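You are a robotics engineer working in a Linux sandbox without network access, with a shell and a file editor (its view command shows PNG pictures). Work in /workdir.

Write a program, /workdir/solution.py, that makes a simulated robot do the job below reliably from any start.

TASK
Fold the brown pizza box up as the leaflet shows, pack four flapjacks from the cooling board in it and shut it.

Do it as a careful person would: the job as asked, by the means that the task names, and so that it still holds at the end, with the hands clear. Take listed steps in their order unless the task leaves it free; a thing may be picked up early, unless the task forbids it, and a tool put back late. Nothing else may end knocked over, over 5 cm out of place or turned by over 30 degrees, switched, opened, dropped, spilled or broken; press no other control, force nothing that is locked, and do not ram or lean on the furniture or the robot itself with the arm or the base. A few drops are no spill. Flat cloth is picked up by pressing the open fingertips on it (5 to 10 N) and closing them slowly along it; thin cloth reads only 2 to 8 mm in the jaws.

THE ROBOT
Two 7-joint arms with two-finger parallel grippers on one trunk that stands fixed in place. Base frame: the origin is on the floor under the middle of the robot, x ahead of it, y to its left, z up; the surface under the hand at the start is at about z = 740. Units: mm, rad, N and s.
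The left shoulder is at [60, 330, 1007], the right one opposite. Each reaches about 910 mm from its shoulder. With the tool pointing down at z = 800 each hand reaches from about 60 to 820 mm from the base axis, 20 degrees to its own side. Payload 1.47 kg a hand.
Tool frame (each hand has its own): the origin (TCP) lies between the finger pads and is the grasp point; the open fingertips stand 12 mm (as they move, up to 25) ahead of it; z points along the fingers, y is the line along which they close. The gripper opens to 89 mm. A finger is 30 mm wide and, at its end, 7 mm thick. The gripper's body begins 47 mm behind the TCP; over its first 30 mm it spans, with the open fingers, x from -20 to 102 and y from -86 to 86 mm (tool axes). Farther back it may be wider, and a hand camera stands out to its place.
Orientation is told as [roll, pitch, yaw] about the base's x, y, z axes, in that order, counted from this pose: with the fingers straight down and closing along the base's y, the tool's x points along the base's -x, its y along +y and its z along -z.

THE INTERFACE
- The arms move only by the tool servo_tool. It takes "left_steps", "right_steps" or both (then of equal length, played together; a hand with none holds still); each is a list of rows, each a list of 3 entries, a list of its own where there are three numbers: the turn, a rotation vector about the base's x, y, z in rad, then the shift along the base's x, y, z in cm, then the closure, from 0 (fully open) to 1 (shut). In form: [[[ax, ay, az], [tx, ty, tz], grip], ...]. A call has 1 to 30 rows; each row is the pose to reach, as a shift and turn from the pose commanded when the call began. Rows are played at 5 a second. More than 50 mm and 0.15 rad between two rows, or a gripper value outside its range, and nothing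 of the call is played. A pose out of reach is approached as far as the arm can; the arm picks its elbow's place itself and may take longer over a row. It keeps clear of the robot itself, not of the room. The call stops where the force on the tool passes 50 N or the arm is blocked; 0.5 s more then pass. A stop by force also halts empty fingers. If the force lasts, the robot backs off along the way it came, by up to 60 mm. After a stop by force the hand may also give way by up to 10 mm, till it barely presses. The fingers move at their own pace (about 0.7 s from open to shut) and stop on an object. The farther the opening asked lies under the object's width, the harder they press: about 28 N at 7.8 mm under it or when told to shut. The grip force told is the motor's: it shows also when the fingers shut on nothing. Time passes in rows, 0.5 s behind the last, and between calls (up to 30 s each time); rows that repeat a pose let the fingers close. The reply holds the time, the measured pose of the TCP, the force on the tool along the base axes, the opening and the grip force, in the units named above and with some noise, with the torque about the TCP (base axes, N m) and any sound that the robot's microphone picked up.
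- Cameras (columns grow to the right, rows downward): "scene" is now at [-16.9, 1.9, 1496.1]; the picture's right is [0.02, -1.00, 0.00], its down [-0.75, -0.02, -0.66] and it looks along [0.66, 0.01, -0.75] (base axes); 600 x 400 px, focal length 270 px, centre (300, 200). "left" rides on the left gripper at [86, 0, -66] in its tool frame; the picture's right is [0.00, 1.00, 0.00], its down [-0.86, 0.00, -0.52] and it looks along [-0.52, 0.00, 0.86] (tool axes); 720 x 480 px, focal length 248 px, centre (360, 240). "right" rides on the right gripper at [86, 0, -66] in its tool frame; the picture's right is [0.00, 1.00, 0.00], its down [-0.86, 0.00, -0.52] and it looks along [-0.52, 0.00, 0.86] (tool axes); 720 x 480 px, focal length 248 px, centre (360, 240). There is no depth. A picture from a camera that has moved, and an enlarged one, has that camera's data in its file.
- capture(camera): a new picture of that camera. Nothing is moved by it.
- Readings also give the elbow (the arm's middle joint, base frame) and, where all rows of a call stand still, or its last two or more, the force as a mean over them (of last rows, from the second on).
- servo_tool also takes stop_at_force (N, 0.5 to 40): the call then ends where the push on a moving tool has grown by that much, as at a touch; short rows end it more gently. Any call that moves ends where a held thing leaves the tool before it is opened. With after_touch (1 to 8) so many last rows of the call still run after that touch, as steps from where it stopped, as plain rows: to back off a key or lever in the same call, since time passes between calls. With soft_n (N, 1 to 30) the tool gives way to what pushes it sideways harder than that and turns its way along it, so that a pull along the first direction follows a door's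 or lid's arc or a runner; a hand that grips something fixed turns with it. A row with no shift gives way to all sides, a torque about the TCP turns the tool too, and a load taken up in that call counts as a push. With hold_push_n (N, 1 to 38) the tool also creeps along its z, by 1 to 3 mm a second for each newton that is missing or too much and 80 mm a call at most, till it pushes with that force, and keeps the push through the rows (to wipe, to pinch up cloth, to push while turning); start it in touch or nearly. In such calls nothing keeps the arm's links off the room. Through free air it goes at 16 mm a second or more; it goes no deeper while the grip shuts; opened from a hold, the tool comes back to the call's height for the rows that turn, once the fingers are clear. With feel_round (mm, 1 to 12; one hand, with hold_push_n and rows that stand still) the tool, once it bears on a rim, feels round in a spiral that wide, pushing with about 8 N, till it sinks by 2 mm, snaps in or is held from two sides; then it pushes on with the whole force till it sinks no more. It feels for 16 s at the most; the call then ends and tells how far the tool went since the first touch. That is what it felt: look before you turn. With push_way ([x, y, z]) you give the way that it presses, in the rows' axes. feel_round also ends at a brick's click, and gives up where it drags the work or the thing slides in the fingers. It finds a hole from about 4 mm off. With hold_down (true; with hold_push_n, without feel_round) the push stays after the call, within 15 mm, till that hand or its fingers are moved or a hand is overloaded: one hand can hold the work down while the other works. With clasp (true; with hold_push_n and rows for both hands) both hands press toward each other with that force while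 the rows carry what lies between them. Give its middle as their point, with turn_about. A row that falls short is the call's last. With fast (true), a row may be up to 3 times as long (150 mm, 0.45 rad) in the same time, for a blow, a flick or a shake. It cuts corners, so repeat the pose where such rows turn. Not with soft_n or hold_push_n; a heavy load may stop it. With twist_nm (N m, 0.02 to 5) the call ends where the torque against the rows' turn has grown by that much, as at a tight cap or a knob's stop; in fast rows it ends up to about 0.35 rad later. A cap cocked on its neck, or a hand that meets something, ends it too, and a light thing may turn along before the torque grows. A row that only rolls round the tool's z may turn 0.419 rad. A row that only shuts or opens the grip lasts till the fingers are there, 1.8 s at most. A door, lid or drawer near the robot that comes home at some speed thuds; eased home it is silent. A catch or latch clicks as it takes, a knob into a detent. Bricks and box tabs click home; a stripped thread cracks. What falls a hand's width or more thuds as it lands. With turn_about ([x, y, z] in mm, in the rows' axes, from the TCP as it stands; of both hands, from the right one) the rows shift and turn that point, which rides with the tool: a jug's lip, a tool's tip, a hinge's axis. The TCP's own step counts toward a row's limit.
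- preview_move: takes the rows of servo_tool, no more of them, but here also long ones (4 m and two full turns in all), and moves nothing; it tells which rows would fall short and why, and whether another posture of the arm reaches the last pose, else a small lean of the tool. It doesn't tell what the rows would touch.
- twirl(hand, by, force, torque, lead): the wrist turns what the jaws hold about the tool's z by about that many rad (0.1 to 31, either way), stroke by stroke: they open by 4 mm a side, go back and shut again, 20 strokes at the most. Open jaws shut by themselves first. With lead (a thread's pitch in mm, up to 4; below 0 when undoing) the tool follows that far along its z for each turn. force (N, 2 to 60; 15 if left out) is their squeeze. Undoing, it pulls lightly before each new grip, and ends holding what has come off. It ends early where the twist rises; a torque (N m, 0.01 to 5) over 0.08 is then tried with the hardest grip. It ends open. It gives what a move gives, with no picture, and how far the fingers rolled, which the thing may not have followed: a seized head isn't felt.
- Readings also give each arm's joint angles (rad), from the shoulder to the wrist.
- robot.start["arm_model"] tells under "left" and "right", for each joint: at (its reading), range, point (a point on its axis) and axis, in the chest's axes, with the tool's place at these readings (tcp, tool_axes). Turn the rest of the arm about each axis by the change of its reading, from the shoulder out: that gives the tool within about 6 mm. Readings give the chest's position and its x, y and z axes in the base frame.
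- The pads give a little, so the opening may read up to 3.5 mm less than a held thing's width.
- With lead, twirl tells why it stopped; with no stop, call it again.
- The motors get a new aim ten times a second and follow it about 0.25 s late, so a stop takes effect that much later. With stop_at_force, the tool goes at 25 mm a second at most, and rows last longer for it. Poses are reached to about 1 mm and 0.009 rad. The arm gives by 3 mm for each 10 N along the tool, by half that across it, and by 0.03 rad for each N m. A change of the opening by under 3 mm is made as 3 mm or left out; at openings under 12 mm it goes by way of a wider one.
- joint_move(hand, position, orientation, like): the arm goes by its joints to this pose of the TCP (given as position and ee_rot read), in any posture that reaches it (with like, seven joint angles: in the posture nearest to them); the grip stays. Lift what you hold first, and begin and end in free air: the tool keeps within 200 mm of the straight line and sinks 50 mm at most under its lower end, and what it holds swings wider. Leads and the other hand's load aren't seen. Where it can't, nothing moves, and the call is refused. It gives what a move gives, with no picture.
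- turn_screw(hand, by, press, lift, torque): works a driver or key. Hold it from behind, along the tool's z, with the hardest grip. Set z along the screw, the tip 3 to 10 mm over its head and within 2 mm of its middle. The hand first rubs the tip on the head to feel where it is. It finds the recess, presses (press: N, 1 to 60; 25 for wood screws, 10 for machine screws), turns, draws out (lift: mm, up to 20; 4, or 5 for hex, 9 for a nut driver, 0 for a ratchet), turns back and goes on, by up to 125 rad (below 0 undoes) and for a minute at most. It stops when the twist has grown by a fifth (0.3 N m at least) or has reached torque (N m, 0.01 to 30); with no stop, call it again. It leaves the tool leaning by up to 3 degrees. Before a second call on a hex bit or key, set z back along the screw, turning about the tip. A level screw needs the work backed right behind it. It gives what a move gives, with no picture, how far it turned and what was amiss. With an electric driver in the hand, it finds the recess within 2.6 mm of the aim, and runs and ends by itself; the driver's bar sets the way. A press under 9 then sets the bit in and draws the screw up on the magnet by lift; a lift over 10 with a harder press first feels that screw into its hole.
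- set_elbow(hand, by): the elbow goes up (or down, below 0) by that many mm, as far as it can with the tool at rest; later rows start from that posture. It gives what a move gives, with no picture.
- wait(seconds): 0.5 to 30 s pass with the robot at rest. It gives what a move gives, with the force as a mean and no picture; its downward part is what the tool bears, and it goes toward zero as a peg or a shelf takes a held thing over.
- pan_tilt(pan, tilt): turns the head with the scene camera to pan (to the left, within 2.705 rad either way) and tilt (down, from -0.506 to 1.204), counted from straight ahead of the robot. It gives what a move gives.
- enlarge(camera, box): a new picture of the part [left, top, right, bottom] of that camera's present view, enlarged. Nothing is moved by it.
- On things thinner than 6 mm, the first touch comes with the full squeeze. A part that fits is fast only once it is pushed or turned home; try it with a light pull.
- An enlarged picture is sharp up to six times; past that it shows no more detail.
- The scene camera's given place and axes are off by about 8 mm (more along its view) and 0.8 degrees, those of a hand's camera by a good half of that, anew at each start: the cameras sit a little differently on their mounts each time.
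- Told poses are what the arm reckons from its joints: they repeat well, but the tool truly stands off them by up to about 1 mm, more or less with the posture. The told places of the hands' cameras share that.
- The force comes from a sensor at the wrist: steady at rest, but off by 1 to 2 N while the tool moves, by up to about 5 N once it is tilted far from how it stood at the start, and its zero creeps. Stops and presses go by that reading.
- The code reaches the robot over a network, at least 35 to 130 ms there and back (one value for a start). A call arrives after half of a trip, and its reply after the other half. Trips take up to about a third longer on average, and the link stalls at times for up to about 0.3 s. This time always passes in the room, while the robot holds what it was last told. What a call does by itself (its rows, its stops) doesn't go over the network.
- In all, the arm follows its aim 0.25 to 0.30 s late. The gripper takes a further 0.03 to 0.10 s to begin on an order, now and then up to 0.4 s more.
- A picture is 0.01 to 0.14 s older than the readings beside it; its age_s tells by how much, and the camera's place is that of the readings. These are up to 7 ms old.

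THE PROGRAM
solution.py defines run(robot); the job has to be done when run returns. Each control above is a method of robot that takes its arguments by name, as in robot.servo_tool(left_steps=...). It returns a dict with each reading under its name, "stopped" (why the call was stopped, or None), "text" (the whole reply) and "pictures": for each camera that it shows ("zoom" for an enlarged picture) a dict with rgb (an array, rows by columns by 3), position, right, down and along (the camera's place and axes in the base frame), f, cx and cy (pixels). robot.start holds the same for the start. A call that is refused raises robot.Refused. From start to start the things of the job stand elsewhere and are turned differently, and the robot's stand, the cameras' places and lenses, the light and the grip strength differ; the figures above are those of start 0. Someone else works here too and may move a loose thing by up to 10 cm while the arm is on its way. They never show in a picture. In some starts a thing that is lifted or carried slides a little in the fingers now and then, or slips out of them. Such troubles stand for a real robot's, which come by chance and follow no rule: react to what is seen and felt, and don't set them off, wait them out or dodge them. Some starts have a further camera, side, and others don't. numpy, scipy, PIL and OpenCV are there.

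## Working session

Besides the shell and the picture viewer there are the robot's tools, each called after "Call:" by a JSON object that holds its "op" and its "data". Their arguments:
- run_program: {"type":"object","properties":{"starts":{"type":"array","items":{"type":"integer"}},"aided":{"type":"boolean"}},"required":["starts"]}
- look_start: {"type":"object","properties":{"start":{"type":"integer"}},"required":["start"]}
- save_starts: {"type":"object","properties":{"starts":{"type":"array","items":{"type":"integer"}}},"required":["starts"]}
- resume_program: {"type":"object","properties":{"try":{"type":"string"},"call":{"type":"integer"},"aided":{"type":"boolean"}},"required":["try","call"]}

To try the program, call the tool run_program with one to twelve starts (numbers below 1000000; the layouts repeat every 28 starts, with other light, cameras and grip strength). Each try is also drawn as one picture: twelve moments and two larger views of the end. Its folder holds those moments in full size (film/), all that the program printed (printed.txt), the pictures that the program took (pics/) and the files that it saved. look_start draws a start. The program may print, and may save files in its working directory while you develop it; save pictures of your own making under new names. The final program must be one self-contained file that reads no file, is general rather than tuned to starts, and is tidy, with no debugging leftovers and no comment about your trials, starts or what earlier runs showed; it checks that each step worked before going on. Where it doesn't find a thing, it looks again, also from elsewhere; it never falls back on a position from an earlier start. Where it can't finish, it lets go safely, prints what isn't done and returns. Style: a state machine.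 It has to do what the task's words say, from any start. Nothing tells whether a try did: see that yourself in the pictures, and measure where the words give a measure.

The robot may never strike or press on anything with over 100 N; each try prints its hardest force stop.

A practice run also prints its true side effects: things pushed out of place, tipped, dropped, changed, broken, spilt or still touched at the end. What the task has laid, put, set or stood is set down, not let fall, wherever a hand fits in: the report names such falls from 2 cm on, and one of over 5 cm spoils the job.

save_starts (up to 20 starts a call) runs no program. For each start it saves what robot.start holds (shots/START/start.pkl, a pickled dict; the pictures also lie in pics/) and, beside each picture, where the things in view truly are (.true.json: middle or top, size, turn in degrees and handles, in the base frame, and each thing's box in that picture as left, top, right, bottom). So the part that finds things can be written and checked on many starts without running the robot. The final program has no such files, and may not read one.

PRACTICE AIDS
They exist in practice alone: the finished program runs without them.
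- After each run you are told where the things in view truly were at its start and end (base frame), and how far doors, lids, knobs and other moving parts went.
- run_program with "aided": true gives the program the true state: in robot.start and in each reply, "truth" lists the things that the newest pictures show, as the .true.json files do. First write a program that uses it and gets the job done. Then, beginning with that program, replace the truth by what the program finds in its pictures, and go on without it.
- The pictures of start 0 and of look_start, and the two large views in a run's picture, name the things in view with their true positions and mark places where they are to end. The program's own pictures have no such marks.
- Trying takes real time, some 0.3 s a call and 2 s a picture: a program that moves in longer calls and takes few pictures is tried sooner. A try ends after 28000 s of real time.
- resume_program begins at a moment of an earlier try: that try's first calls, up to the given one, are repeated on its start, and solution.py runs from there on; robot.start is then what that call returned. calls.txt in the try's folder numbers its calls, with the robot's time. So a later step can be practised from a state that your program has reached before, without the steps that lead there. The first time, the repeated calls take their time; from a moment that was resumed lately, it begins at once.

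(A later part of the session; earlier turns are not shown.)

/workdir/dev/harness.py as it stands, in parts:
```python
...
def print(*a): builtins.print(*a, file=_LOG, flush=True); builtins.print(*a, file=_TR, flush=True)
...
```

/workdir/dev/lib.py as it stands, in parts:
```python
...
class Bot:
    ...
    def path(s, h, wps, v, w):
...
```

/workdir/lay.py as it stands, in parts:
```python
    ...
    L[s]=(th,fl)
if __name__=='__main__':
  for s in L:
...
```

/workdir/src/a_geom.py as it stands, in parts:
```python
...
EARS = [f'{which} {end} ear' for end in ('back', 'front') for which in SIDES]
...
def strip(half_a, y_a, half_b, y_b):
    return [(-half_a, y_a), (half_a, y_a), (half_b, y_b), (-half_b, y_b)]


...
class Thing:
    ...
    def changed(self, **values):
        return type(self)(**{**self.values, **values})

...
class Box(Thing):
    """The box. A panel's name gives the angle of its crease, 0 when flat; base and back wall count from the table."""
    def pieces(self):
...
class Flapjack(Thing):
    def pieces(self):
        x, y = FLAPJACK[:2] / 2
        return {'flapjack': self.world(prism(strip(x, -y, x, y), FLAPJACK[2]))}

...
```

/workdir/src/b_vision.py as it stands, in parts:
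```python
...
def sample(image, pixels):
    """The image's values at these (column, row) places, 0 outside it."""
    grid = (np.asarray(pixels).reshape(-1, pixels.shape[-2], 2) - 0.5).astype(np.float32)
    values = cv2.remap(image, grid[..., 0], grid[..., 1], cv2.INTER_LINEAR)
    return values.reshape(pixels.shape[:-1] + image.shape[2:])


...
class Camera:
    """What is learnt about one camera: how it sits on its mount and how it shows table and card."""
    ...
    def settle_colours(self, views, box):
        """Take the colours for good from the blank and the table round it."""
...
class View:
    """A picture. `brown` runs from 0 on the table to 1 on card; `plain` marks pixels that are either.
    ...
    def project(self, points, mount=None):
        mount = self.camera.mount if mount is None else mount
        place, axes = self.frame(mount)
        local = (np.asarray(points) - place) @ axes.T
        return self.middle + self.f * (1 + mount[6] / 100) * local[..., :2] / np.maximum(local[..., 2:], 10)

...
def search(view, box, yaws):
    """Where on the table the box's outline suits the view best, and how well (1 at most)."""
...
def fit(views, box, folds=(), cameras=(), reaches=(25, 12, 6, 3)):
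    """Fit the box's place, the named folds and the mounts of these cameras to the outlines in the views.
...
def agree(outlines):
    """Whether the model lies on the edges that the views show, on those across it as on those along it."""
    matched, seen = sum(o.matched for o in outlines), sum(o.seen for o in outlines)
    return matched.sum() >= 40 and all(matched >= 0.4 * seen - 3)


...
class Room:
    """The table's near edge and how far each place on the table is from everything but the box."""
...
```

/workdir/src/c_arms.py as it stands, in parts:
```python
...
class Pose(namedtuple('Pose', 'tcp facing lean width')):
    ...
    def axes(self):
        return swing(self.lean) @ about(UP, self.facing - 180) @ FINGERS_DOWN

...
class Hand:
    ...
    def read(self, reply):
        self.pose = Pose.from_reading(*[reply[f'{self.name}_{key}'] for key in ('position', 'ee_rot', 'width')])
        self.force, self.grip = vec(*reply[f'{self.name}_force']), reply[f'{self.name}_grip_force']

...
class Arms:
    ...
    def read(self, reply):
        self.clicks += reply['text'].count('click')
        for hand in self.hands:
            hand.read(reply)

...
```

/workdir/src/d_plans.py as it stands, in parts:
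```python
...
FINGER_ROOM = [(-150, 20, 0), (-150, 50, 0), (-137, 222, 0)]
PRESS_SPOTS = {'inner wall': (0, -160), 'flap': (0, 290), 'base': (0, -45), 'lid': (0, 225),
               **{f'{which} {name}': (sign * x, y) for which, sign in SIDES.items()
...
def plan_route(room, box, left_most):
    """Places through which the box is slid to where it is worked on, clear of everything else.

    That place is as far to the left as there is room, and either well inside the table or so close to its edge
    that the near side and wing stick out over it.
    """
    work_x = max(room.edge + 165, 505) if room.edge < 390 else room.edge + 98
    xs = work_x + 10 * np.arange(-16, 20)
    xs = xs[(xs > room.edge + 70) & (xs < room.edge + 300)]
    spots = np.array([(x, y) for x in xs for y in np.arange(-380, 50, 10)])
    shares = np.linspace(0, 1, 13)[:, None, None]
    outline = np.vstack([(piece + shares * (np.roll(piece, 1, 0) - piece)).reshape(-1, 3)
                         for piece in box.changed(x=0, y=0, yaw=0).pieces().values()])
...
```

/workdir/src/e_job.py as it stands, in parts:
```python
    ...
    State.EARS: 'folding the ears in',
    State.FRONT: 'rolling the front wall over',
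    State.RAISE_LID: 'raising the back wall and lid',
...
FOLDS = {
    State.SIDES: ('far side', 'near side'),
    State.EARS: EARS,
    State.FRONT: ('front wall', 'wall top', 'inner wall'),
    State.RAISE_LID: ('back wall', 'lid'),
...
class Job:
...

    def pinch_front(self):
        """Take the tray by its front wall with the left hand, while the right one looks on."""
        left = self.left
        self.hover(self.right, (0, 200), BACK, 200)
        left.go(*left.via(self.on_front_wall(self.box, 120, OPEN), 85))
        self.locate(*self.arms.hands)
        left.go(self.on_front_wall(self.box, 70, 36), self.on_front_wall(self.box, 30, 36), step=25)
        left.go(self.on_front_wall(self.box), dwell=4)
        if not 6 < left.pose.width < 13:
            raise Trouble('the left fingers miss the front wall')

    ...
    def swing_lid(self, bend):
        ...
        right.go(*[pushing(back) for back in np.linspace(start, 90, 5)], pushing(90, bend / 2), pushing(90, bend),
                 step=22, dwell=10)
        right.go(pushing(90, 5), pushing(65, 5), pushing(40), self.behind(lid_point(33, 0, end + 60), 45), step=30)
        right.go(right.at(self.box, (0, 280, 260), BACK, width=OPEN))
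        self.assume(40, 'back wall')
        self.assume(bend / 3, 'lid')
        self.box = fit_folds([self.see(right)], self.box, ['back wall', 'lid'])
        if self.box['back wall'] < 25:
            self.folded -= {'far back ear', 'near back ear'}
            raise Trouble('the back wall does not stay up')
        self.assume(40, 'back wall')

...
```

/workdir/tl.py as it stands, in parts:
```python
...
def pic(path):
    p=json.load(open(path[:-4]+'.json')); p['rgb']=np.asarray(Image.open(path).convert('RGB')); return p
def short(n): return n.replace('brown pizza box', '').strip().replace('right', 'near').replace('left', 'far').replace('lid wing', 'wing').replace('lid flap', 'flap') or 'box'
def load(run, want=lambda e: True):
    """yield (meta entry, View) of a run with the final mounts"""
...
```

View /tmp/m.png

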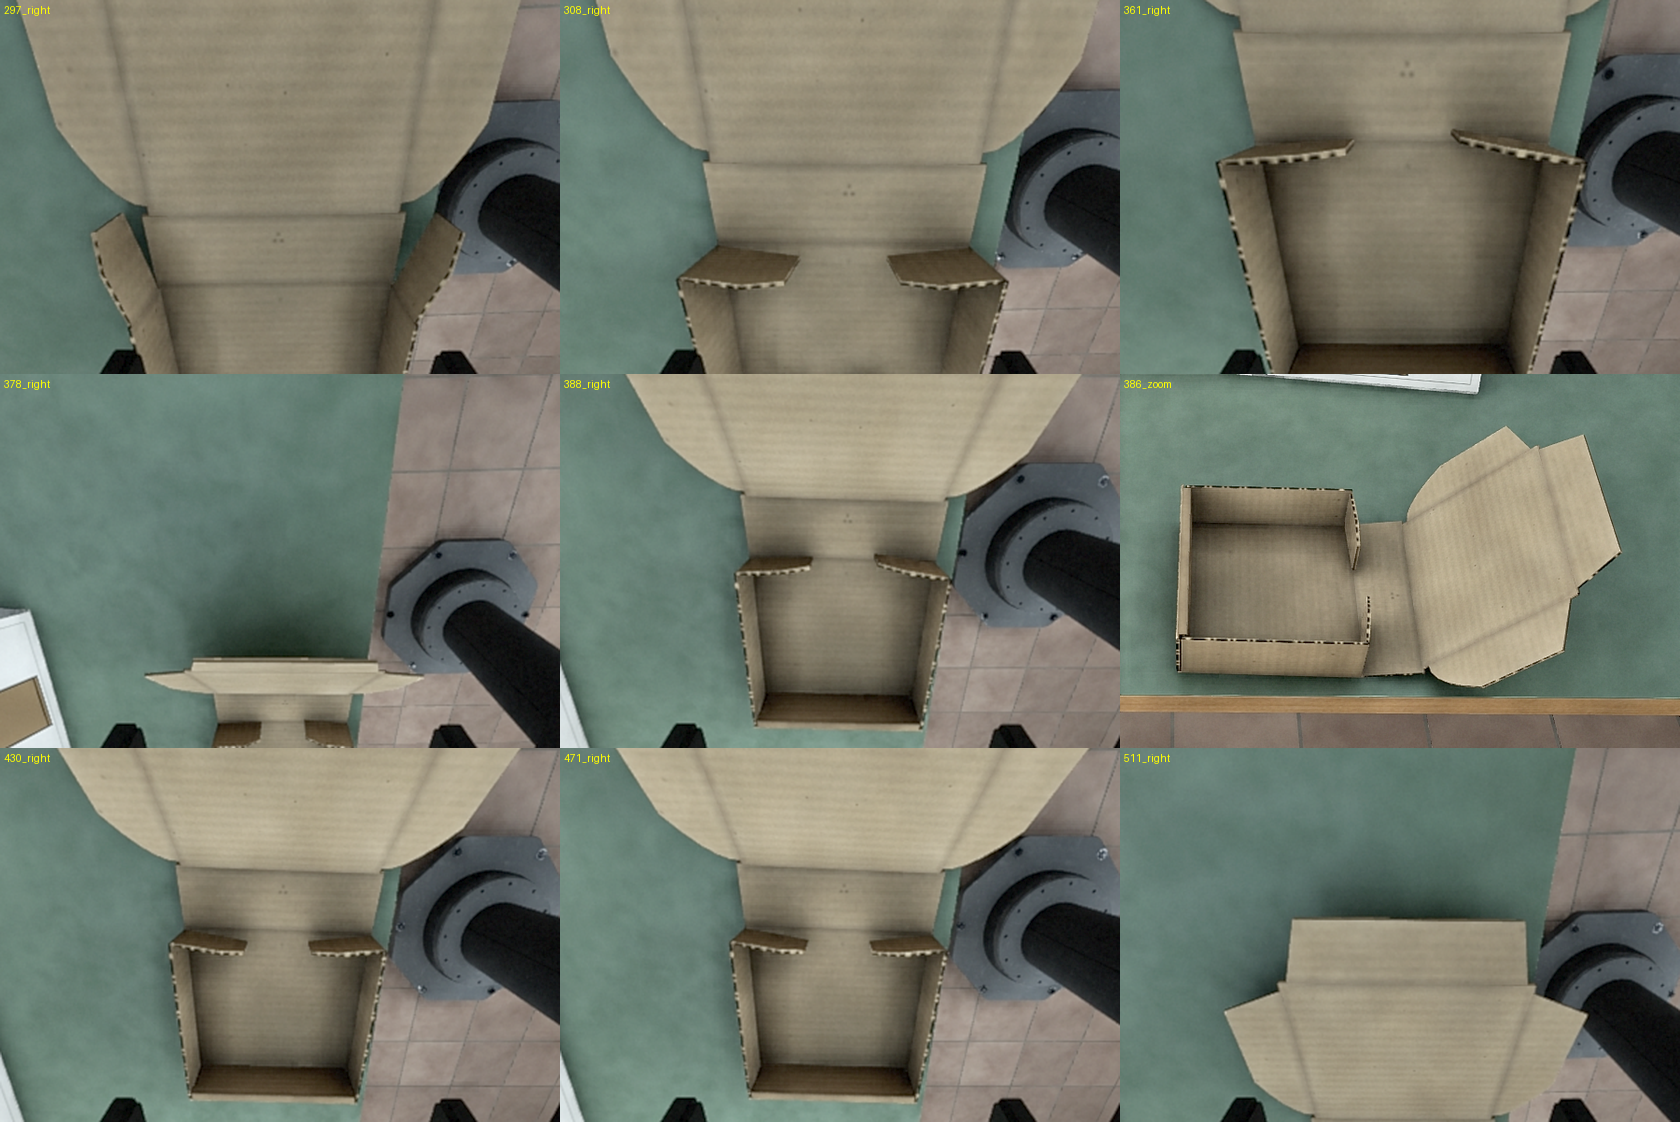

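```bash
cd /workdir && python3 - <<'P'
import json,glob
for r in sorted(glob.glob('runs/07[012]_*')):
    try: M=json.load(open(r+'/meta.json'))
    except Exception: continue
    out=[];last=None
    for e in M:
        if not e['truth'] or not e['state'].startswith(('fold_ears','fold_front','align','raise_lid')): continue
        t={x['name'].replace('brown pizza box ',''):x.get('now') for x in e['truth']}
        a,b=t.get('right back ear'),t.get('left back ear')
        if a is None or b is None or a<30: continue
        bw=t.get('back wall')
        if bw is not None and bw>15: break
        if last!=(round(a),round(b)):
            out.append('%s:%d/%d'%(e['where'][-3][:9] if len(e['where'])>2 else '',round(a),round(b))); last=(round(a),round(b))
    print(r[5:],'x%.0f y%.0f'%(e['box']['x'],e['box']['y']),*out)
P
```

```text
070_start1 x552 y-47 fold_ears:93/93 fold_fron:93/92 fold_fron:91/92
070_start12 x501 y-47 fold_ears:92/93
070_start17 x554 y-49 fold_ears:93/94 raise_lid:93/93
070_start18 x553 y-48 fold_ears:94/93 fold_fron:88/91 raise_lid:89/91
070_start19 x513 y-47 fold_ears:94/93 fold_fron:89/92
070_start22 x520 y-46 fold_ears:94/93 fold_ears:93/93
070_start24 x515 y-63 fold_ears:95/92 fold_ears:94/92 fold_fron:90/92
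070_start26 x502 y-63 fold_ears:92/94 fold_ears:92/92 fold_fron:91/92
070_start3 x510 y-61 fold_ears:93/92 fold_fron:90/92 fold_fron:90/91 fold_fron:88/90
070_start5 x559 y-52 fold_ears:92/93 fold_fron:91/93
070_start6 x526 y-51 fold_ears:93/93 fold_ears:91/90 fold_fron:90/90
070_start7 x498 y-222 fold_ears:92/94 fold_ears:92/92 hold_down:89/92
071_start10 x535 y-63 fold_ears:92/95 fold_ears:92/94
071_start11 x499 y-42 fold_ears:93/94 fold_fron:92/94
071_start13 x508 y-47 fold_ears:94/93 fold_ears:93/93
071_start14 x509 y-138 fold_ears:92/94 fold_ears:92/92
071_start15 x503 y-54 fold_ears:93/93 fold_ears:92/92 pinch_fro:92/91
071_start16 x556 y-47 fold_ears:95/93 fold_fron:92/93 raise_lid:92/92
071_start20 x504 y-62 fold_ears:93/93 fold_ears:93/92
071_start21 x505 y-50 fold_ears:93/93 fold_fron:88/91 raise_lid:89/91
071_start23 x522 y-45 fold_ears:93/93 fold_fron:90/92
071_start25 x528 y-52 fold_ears:93/93 fold_fron:92/93 drag:92/92
071_start4 x521 y-45 fold_ears:94/92 fold_fron:91/92
071_start9 x512 y-65 fold_ears:93/93 fold_ears:93/92 fold_fron:90/92
072_start1 x558 y-53 fold_ears:93/92 fold_fron:90/92
072_start14 x506 y-55 fold_ears:93/93 fold_ears:92/92 fold_ears:91/92 fold_fron:90/92
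072_start18 x564 y-65 fold_ears:92/94 fold_fron:91/94
072_start27 x503 y-50 fold_ears:93/94 fold_ears:93/93 fold_fron:88/92 raise_lid:89/92
072_start3 x516 y-68 fold_ears:92/95 fold_ears:92/92 fold_fron:88/91 raise_lid:89/91
072_start32 x525 y-52 fold_ears:93/93 fold_ears:92/93 drag:92/92
072_start38 x531 y-61 fold_ears:94/94 hold_down:94/93 fold_ears:93/93 fold_fron:90/93
072_start43 x503 y-57 fold_ears:92/94 fold_ears:92/93 fold_fron:91/93
072_start44 x552 y-46 fold_ears:94/92 fold_fron:88/91 raise_lid:89/91
072_start48 x508 y-53 fold_ears:95/94 fold_ears:94/94 slide:90/93 fold_fron:88/93 raise_lid:89/93
072_start54 x504 y-58 fold_ears:94/92 fold_fron:92/92
072_start7 x503 y-121 fold_ears:93/93 pinch_fro:92/93
```

```bash
cd /workdir && python3 - <<'P'
from PIL import Image, ImageDraw
P='/workdir/runs/073_start101/pics/'
names=['313_left','314_right','318_left','330_left','332_left','360_right']
W,H=560,374
M=Image.new('RGB',(W*3,H*2))
for k,n in enumerate(names):
    im=Image.open(P+n+'.png').convert('RGB')
    im=im.resize((W,H),Image.LANCZOS); im=im.point(lambda v:min(255,int(255*(v/255)**0.7)))
    ImageDraw.Draw(im).text((4,4),n,fill=(255,255,0)); M.paste(im,(W*(k%3),H*(k//3)))
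M.save('/tmp/m.png')
P
sed -n '296,380p' runs/073_start101/calls.txt | tr '\n' ';' | cut -c1-2200
```

```text
296 380.2 s servo_tool;297 383.6 s servo_tool;298 388.2 s servo_tool;299 389.8 s servo_tool;300 389.9 s capture;301 392.1 s servo_tool;302 395.1 s servo_tool;303 397.9 s servo_tool;304 403.3 s servo_tool;305 405.1 s servo_tool;306 407.1 s servo_tool;307 409.4 s servo_tool;308 411.2 s servo_tool;309 416.1 s servo_tool;310 417.9 s servo_tool;311 419.7 s servo_tool;312 421.5 s servo_tool;313 422.9 s servo_tool;314 424.5 s servo_tool;315 425.9 s servo_tool;316 428.5 s servo_tool;317 430.4 s servo_tool;318 432.1 s servo_tool;319 432.2 s capture;320 432.6 s capture;321 436.4 s servo_tool;322 440.9 s joint_move;323 444.1 s servo_tool;324 445.9 s servo_tool;325 446.0 s capture;326 446.1 s capture;327 447.7 s servo_tool;328 449.7 s servo_tool;329 454.5 s servo_tool;330 456.1 s servo_tool;331 457.9 s servo_tool;332 463.5 s servo_tool;333 466.5 s servo_tool;334 469.8 s servo_tool;335 469.9 s capture;336 471.7 s servo_tool;337 472.9 s servo_tool;338 475.6 s servo_tool;339 477.3 s joint_move;340 480.7 s servo_tool;341 481.8 s joint_move;342 481.9 s capture;343 483.0 s enlarge;344 485.4 s servo_tool;345 485.5 s capture;346 488.7 s servo_tool;347 492.1 s servo_tool;348 492.2 s capture;349 496.4 s servo_tool;350 500.1 s servo_tool;351 500.9 s joint_move;352 503.5 s servo_tool;353 507.8 s servo_tool;354 507.9 s capture;355 508.0 s capture;356 509.7 s servo_tool;357 511.7 s servo_tool;358 514.0 s servo_tool;359 520.6 s servo_tool;360 522.6 s servo_tool;361 525.0 s servo_tool;362 526.8 s servo_tool;363 529.1 s servo_tool;364 535.7 s servo_tool;365 537.7 s servo_tool;366 540.1 s servo_tool;367 541.9 s servo_tool;368 546.7 s servo_tool;369 548.3 s servo_tool;370 550.1 s servo_tool;371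 555.7 s servo_tool;372 558.7 s servo_tool;373 561.9 s servo_tool;374 562.0 s capture;375 563.6 s servo_tool;376 564.9 s servo_tool;377 566.9 s servo_tool;378 567.9 s joint_move;379 572.0 s servo_tool;380 573.6 s joint_move;
```

View /tmp/m.png

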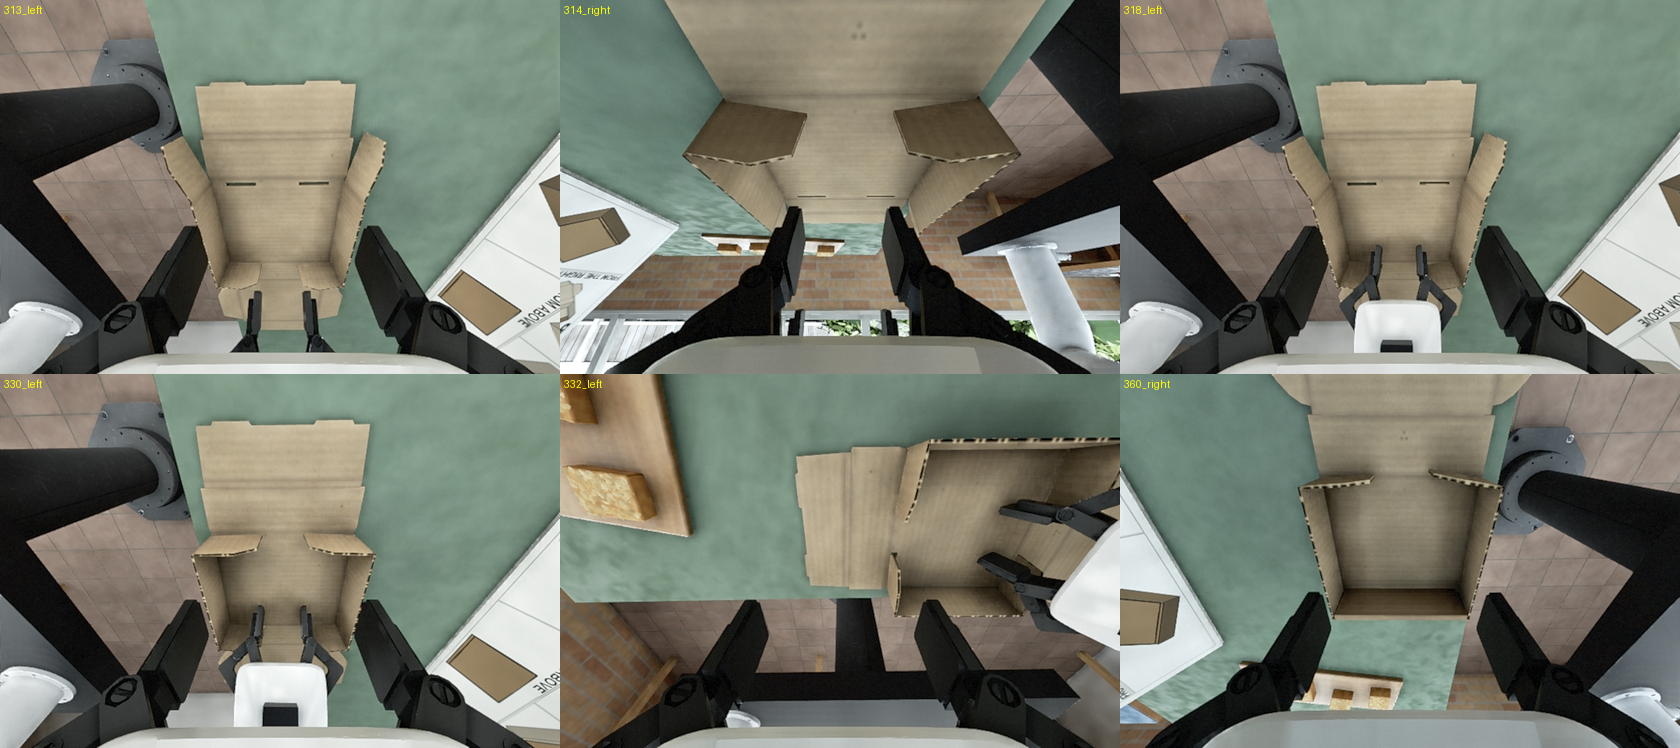

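```bash
cd /workdir && ls runs/073_start102/pics | grep png | tr '\n' ' ' | cut -c300-1200; cat tl.py
```

```text
0_left.png 051_right.png 058_left.png 059_right.png 062_left.png 063_right.png 065_left.png 066_right.png 070_left.png 071_right.png 075_right.png 094_right.png 099_left.png 100_right.png 105_right.png 123_right.png 125_right.png 138_right.png 143_left.png 144_right.png 148_left.png 160_left.png 162_left.png 171_left.png 192_right.png 193_right.png 199_left.png 200_right.png 210_right.png 220_left.png 221_right.png 225_right.png 242_right.png 246_left.png 247_right.png 251_right.png 267_right.png 272_left.png 273_right.png 277_right.png 292_right.png 299_left.png 300_right.png 310_right.png 316_left.png 319_scene.png 320_zoom.png 323_left.png 325_left.png 332_scene.png 333_zoom.png 341_left.png 344_left.png 346_left.png 354_scene.png 355_zoom.png 363_left.png 366_left.png 368_left.png 376_scene.png 377_zoom.png 385_left.png 388_left.png 390_left.png 398_scene.png 399_zoom.png 407_left.png
import zlib,base64,json,glob,os,sys,pickle,time
for f in sorted(glob.glob('/workdir/src/[a-d]*.py')): exec(open(f).read())
from PIL import Image
np.set_printoptions(precision=1, suppress=True, linewidth=200)
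def pic(path):
    p=json.load(open(path[:-4]+'.json')); p['rgb']=np.asarray(Image.open(path).convert('RGB')); return p
def short(n): return n.replace('brown pizza box', '').strip().replace('right', 'near').replace('left', 'far').replace('lid wing', 'wing').replace('lid flap', 'flap') or 'box'
def load(run, want=lambda e: True):
    """yield (meta entry, View) of a run with the final mounts"""
    m=json.load(open(f'/workdir/runs/{run}/meta.json'))
    files=sorted([f for f in glob.glob(f'/workdir/runs/{run}/pics/*.png') if not os.path.basename(f).startswith('000_')],key=lambda f:int(os.path.basename(f).split('_')[0]))
    files=files[-len(m):]
    cams={k:Camera(1,1) for k in ('scene','left','right')}
    for k in cams: cams[k].mount=np.array(m[-1]['mounts'][k])
    if any(e['state']!='survey' and e['state']!='SURVEY' for e in m):
        sv=[(e,View(cams[e['cam']],pic(f))) for e,f in zip(m,files) if e['state'] in('survey','SURVEY')][:8]
        if sv:
            for c in cams.values(): c.settle_colours([v for e,v in sv],truebox(sv[0][0]))
    try: edge=pickle.loads(zlib.decompress(base64.b64decode(list(json.load(open(f'/workdir/runs/{run}/snaps.json')).values())[0][1])))['room']['edge']
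    except Exception: edge=0
    for e,f in zip(m,files):
        assert f.endswith(e['kind']+'.png'),(f,e['kind'])
        if want(e) or cams[e['cam']].card is None:
            p=pic(f); v=View(cams[e['cam']],p,edge); v.rgb=p['rgb']; v.file=f
            if want(e): yield e,v
def truebox(e):
    t={short(x['name']):x for x in e['truth']}
    if 'box' not in t: return None
    b=Box(**{**e['box'],**dict(x=t['box']['centre'][0],y=t['box']['centre'][1],yaw=t['box']['yaw']),**{k:v['now'] for k,v in t.items() if 'now' in v}})
    L=b.changed(x=0,y=0,yaw=0).pieces(); K=[k for k in t if k in L and 'now' in t[k]]
    if len(K)>=5:
        mid=lambda k:(PANELS[k].outline.min(0)+PANELS[k].outline.max(0))/2
        def centre(k):
            o=np.c_[PANELS[k].outline,np.ones(len(PANELS[k].outline))]; A=np.linalg.lstsq(o,(L[k][:len(o)]+L[k][len(o):])/2,rcond=None)[0]; return (np.r_[mid(k),1]@A)[:2]
        P=np.array([centre(k) for k in K]+[(0,0)]); Q=np.array([t[k]['centre'][:2] for k in K]+[t['box']['centre'][:2]]); p=(P-P.mean(0))@[1,1j]; q=(Q-Q.mean(0))@[1,1j]
        z=(q*p.conj()).sum(); z/=abs(z); o=Q.mean(0)@[1,1j]-z*(P.mean(0)@[1,1j]); b=b.changed(x=o.real,y=o.imag,yaw=np.degrees(np.angle(z)))
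    b.known=[k for k in t if 'now' in t[k]]
    return b
```

```bash
cd /workdir && python3 - <<'P'
from PIL import Image, ImageDraw
R='/workdir/runs/073_start'
names=[('101/pics/318_left',(280,250,450,420)),('101/pics/330_left',(280,250,450,420)),('101/pics/332_left',(500,100,720,320)),('101/pics/340_left',(500,100,720,320)),
('102/pics/148_left',(280,250,450,420)),('102/pics/160_left',(280,250,450,420)),('102/pics/162_left',(500,100,720,320)),('102/pics/171_left',(500,100,720,320))]
W,H=420,420
M=Image.new('RGB',(W*4,H*2))
for k,(n,b) in enumerate(names):
    im=Image.open(R+n+'.png').convert('RGB').crop(b)
    im=im.resize((W,H),Image.LANCZOS); im=im.point(lambda v:min(255,int(255*(v/255)**0.6)))
    ImageDraw.Draw(im).text((4,4),n,fill=(255,255,0)); M.paste(im,(W*(k%4),H*(k//4)))
M.save('/tmp/m.png')
P
```

```text
(no output)
```

View /tmp/m.png

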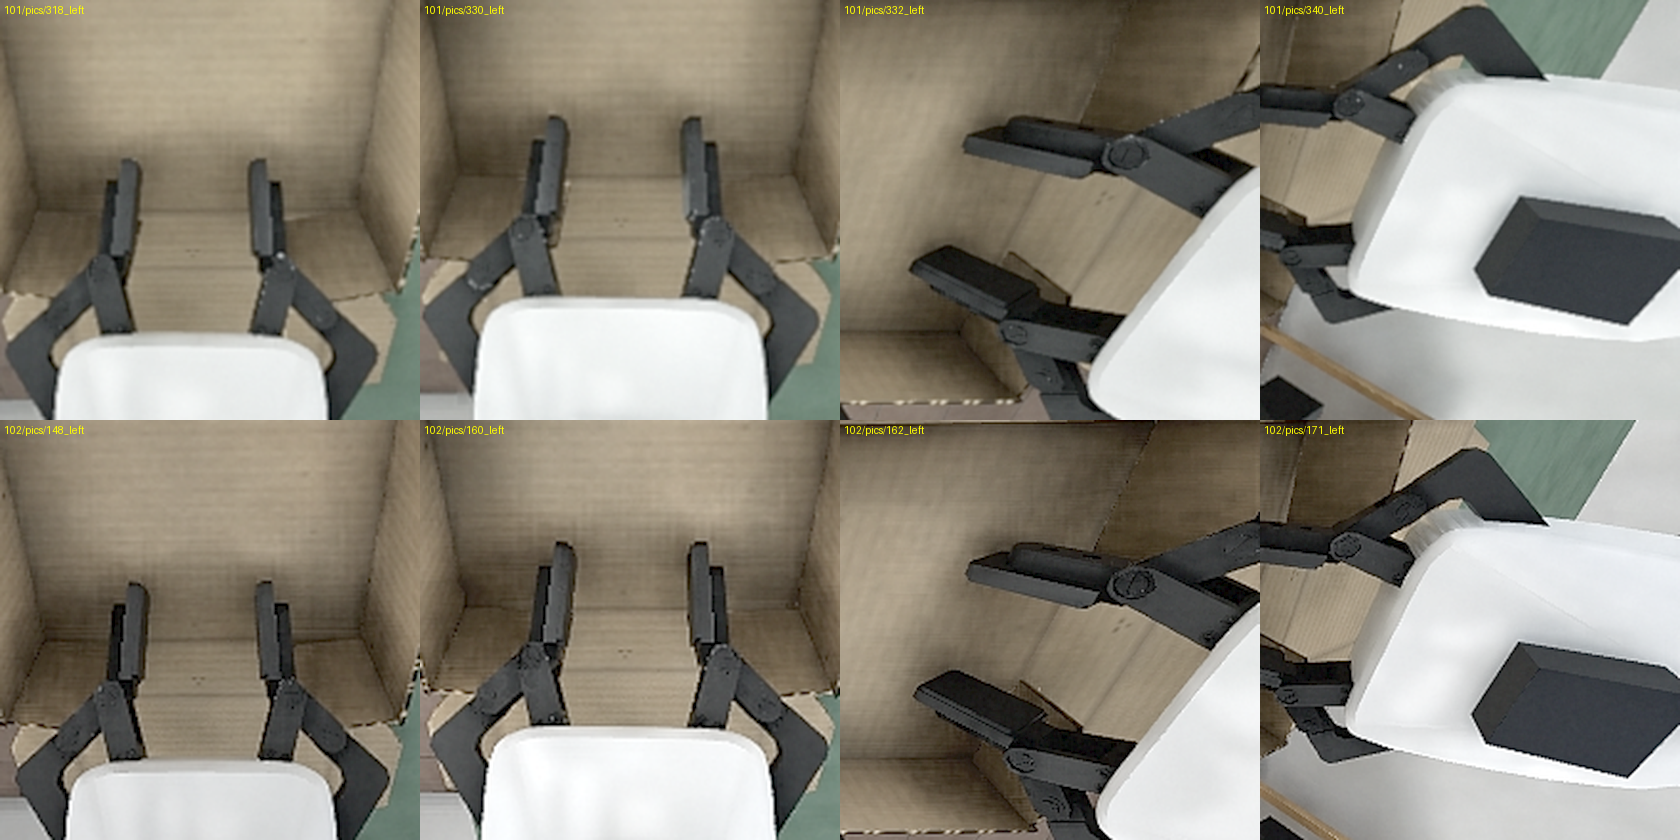

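```bash
cd /workdir && python3 - <<'P'
import json,glob,numpy as np
for r in sorted(glob.glob('runs/07[012]_*')):
    try: M=json.load(open(r+'/meta.json'))
    except Exception: continue
    E=[e for e in M if e['state']=='fold_front' and e['truth']]
    if not E: continue
    def T(e): return {x['name'].replace('brown pizza box','').strip():x for x in e['truth']}
    a,b=T(E[0]),T(E[-1])
    if '' in a and '' in b:
        print(r[5:],'shift',np.array(b['']['centre'])[:2]-a['']['centre'][:2],'yaw %.1f'%((b['']['yaw']-a['']['yaw']+180)%360-180),'ears',b.get('right back ear',{}).get('now'),b.get('left back ear',{}).get('now'))
P
cat > t20.py <<'P'
# offline replay of survey calibration + fits for runs without harness
exec(open('tl.py').read())
def survey(run, upto=30):
    fs=sorted([f for f in glob.glob(f'runs/{run}/pics/*.png') if 0<int(os.path.basename(f).split('_')[0])],key=lambda f:int(os.path.basename(f).split('_')[0]))[:10]
    cams={'scene':Camera(.8,8),'left':Camera(.5,4),'right':Camera(.5,4)}; cams['zoom']=cams['scene']
    kind=lambda f:f[:-4].split('_')[-1]
    ov=View(cams['scene'],pic(fs[0])); box,_=fit([ov],search(ov,Box(),range(0,360,4))[0]); room=Room(ov,box)
    views=[ov]+[View(cams[kind(f)],pic(f),room.edge) for f in fs[1:]]
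    C=[cams[k] for k in ('scene','left','right')]
    box,o=fit(views,box,cameras=C,reaches=(40,25,12,6,3))
    for c in C: c.settle_colours(views,box)
    def view(n):
        f=glob.glob(f'runs/{run}/pics/{n:03d}_*.png')[0]; p=pic(f); v=View(cams[kind(f)],p,room.edge); v.rgb=p['rgb']; return v
    return box,view
if __name__=='__main__':
    b0,view=survey('073_start101')
    b=Box(x=560,y=-90,yaw=180,**{'far side':83,'near side':83,**dict.fromkeys(EARS,88)})
    v=view(330); b=search(v,b,range(170,191,2))[0]
    for n in (330,332):
        b,o=fit([view(n)],b); print(n,b['x'],b['y'],b['yaw'],agree(o))
    b=b.changed(**dict.fromkeys(('front wall','wall top','inner wall','far side','near side'),90))
    for n in (360,361,368):
        b,o=fit([view(n)],b); print(n,b['x'],b['y'],b['yaw'],agree(o))
P
python3 t20.py
```

```text
070_start1 shift [1. 0.] yaw 0.0 ears 90.9 92.5
070_start12 shift [1. 1.] yaw 0.0 ears 92.4 93.1
070_start17 shift [1. 1.] yaw 1.0 ears 92.8 93.6
070_start18 shift [0. 1.] yaw 0.0 ears 87.9 90.6
070_start19 shift [1. 2.] yaw -1.0 ears 89.4 92.3
070_start22 shift [-1. -2.] yaw 0.0 ears 93.2 92.7
070_start24 shift [2. 2.] yaw 0.0 ears 89.9 92.0
070_start26 shift [1. 0.] yaw 0.0 ears 91.0 92.0
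070_start3 shift [  2. -14.] yaw 1.0 ears 88.4 90.4
070_start5 shift [3. 0.] yaw -1.0 ears 91.4 93.3
070_start6 shift [ 1. -1.] yaw 0.0 ears 89.5 90.4
070_start7 shift [1. 2.] yaw 0.0 ears 89.4 92.4
071_start10 shift [ 1. -1.] yaw 0.0 ears 91.8 93.8
071_start11 shift [-2. -3.] yaw -1.0 ears 91.6 94.0
071_start13 shift [2. 1.] yaw -1.0 ears 93.4 93.3
071_start14 shift [-2. -6.] yaw 0.0 ears 92.3 92.0
071_start15 shift [ 1. -2.] yaw 0.0 ears 91.5 91.5
071_start16 shift [1. 2.] yaw 0.0 ears 91.9 92.7
071_start20 shift [ 0. -1.] yaw -1.0 ears 92.8 92.2
071_start21 shift [1. 2.] yaw -1.0 ears 87.7 91.2
071_start23 shift [2. 1.] yaw 0.0 ears 90.0 92.0
071_start25 shift [1. 1.] yaw 0.0 ears 91.7 92.6
071_start4 shift [ 0. -2.] yaw 0.0 ears 90.7 92.4
071_start9 shift [0. 3.] yaw 0.0 ears 90.2 91.7
072_start1 shift [2. 3.] yaw 0.0 ears 89.8 91.9
072_start14 shift [ 0. -1.] yaw -1.0 ears 90.3 92.0
072_start18 shift [1. 1.] yaw 0.0 ears 91.4 93.6
072_start27 shift [0. 0.] yaw 0.0 ears 88.5 91.9
072_start3 shift [2. 0.] yaw 0.0 ears 88.4 90.6
072_start32 shift [1. 0.] yaw 0.0 ears 91.7 92.6
072_start38 shift [1. 1.] yaw 0.0 ears 90.0 93.4
072_start43 shift [1. 1.] yaw 0.0 ears 90.9 92.7
072_start44 shift [1. 2.] yaw 0.0 ears 87.5 91.2
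072_start48 shift [ -3. 108.] yaw 1.0 ears 88.0 93.3
072_start54 shift [1. 1.] yaw 0.0 ears 92.2 92.0
072_start7 shift [2. 0.] yaw 0.0 ears 92.6 93.2
330 560.039394579624 -85.07815938035992 178.92524997995065 True
332 558.900318453705 -81.5693714832841 178.70429535592967 True
360 560.5370682153635 -80.29555850508146 178.62655766785812 True
361 560.77657932965 -80.0601238859935 178.612807585147 True
368 561.1863411929446 -80.85383136929751 178.70405414150494 True
```

```bash
cd /workdir && cat > t21.py <<'P'
exec(open('tl.py').read())
def ripple(v):
    shades = np.log(v.darkest + 10)
    return cv2.blur(abs(shades - cv2.GaussianBlur(shades, (0, 0), 2)), (3, 3))
def ear_angle(view, box, name, free=3):
    rip=ripple(view)
    def contrast(trial):
        angle, dy = trial
        faces = box.changed(**{name: angle}).pieces()[name].reshape(2, -1, 3).mean(0) + box.axes[:,1]*dy
        rim = np.vstack([np.linspace(faces[1], faces[2], 15)[2:], np.linspace(faces[2], faces[3], 8)[1:]])
        return sample(rip, view.project(rim)).mean()*(1-0.01*abs(dy))
    best=max(itertools.product(range(56, 121, 2), range(-free,free+1)), key=contrast)
    return best[0]
if __name__=='__main__':
  for r in sys.argv[1:]:
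    run=os.path.basename(r); out=[]
    m=json.load(open(f'{r}/meta.json'))
    sel=[e for e in m if e['cam']=='right' and e['where'][-2] in ('check',) and e['state'] in ('fold_front','fold_ears')]+[e for e in m if e['cam']=='right' and 'pinch_front' in e['where'] or e['cam']=='right' and e['state']=='raise_lid' and 'locate' in e['where']][:1]
    ns=[e['n'] for e in sel]
    for e,v in load(run,lambda e:e['n'] in ns):
        t={short(x['name']):x.get('now') for x in e['truth']}; b=Box(**e['box'])
        if e['state']=='raise_lid': b=fit([v],b)[0]
        out.append(e['state'][5:]+' '+' '.join('%d/%d/%s'%(ear_angle(v,b,n,0),ear_angle(v,b,n,4),t.get(n) and round(t[n])) for n in ('near back ear','far back ear')))
    print(run[2:],' | '.join(out),flush=True)
P
nproc; ls -d runs/07[12]_* | xargs -P 6 -n 4 python3 t21.py 2>&1 | sort | head -40; python3 - <<'P'
import os; os.chdir('/workdir'); __name__='x'
exec(open('t20.py').read()); exec(open('t21.py').read())
b0,view=survey('073_start101')
b=Box(x=560.5,y=-80,yaw=178.6,**dict.fromkeys(('front wall','wall top','inner wall','far side','near side',*EARS),90))
for n in (361,368,388,430):
    v=view(n); bb=fit([v],b if n<370 else b.changed(lid=45))[0]; print(n,[(ear_angle(v,bb,k,0),ear_angle(v,bb,k,4)) for k in ('near back ear','far back ear')])
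P
```

```text
2
1_start10 ears 90/92/92 96/96/95 | front 90/90/92 92/94/94 | _lid 92/92/92 94/94/94
1_start11 ears 92/92/93 94/96/94 | front 90/90/92 92/94/94 |  88/88/92 88/88/94
1_start13 ears 94/94/94 94/94/93 | front 94/94/93 94/94/93 |  90/88/93 92/90/93
1_start14 ears 90/92/92 94/94/94
1_start15 ears 94/92/93 94/94/93 | front 92/92/92 90/90/92 |  90/90/92 90/90/92
1_start16 ears 96/94/95 94/94/93 | front 92/92/92 92/92/93 |  90/90/92 90/88/93
1_start20 ears 94/94/93 94/94/93 | front 92/92/93 92/92/92 |  88/88/93 88/88/92
1_start21 ears 94/92/93 94/94/93 | front 88/88/88 90/90/91 |  86/86/88 86/84/91
1_start23 ears 94/92/93 94/94/93 | front 88/90/90 90/92/92 |  84/84/90 86/86/92
1_start25 ears 94/94/93 94/92/93 | front 92/92/92 92/92/93 |  88/88/92 88/88/93
1_start4 ears 94/94/94 94/94/92 | front 90/90/91 92/92/92 |  90/90/91 90/88/92
1_start9 ears 92/92/93 92/92/93 | front 90/88/90 90/90/92 | _lid 86/82/90 92/92/92
2_start1 ears 92/92/93 92/92/92 | front 88/90/90 90/90/92 |  84/84/90 90/86/92
2_start14 ears 92/92/93 90/92/93 | front 90/90/90 92/90/92 |  86/86/90 88/86/92
2_start18 ears 94/92/92 94/94/94 | front 90/90/91 92/92/94 | _lid 86/84/91 94/94/94
2_start27 ears 94/94/93 94/94/94 | front 88/88/88 90/92/92 |  84/84/88 84/84/92
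2_start3 ears 94/90/92 96/96/95 | front 86/88/88 88/88/91 | _lid 92/84/88 92/90/91
2_start32 ears 94/94/93 94/94/93 | front 92/92/92 92/92/93 |  88/88/92 90/86/93
2_start38 ears 96/94/94 94/94/94 | front 88/90/90 90/92/93 | _lid 92/86/90 94/88/93
2_start43 ears 92/92/92 96/96/94 | front 90/90/91 92/92/93 |  92/90/91 90/88/93
2_start44 ears 94/94/94 92/92/92 | front 86/88/88 90/90/91 |  84/84/88 90/90/91
2_start48 ears 92/94/95 94/96/94 | front 88/88/88 94/92/93 | _lid 84/80/88 88/88/93
2_start54 ears 96/94/94 92/92/92 | front 92/92/92 92/92/92 |  86/86/92 88/86/92
2_start7 ears 92/92/93 92/94/93 | front 90/92/93 90/92/93 |  88/88/93 88/88/93
361 [(82, 82), (86, 86)]
368 [(82, 82), (84, 84)]
388 [(80, 80), (82, 86)]
430 [(94, 94), (94, 98)]
```

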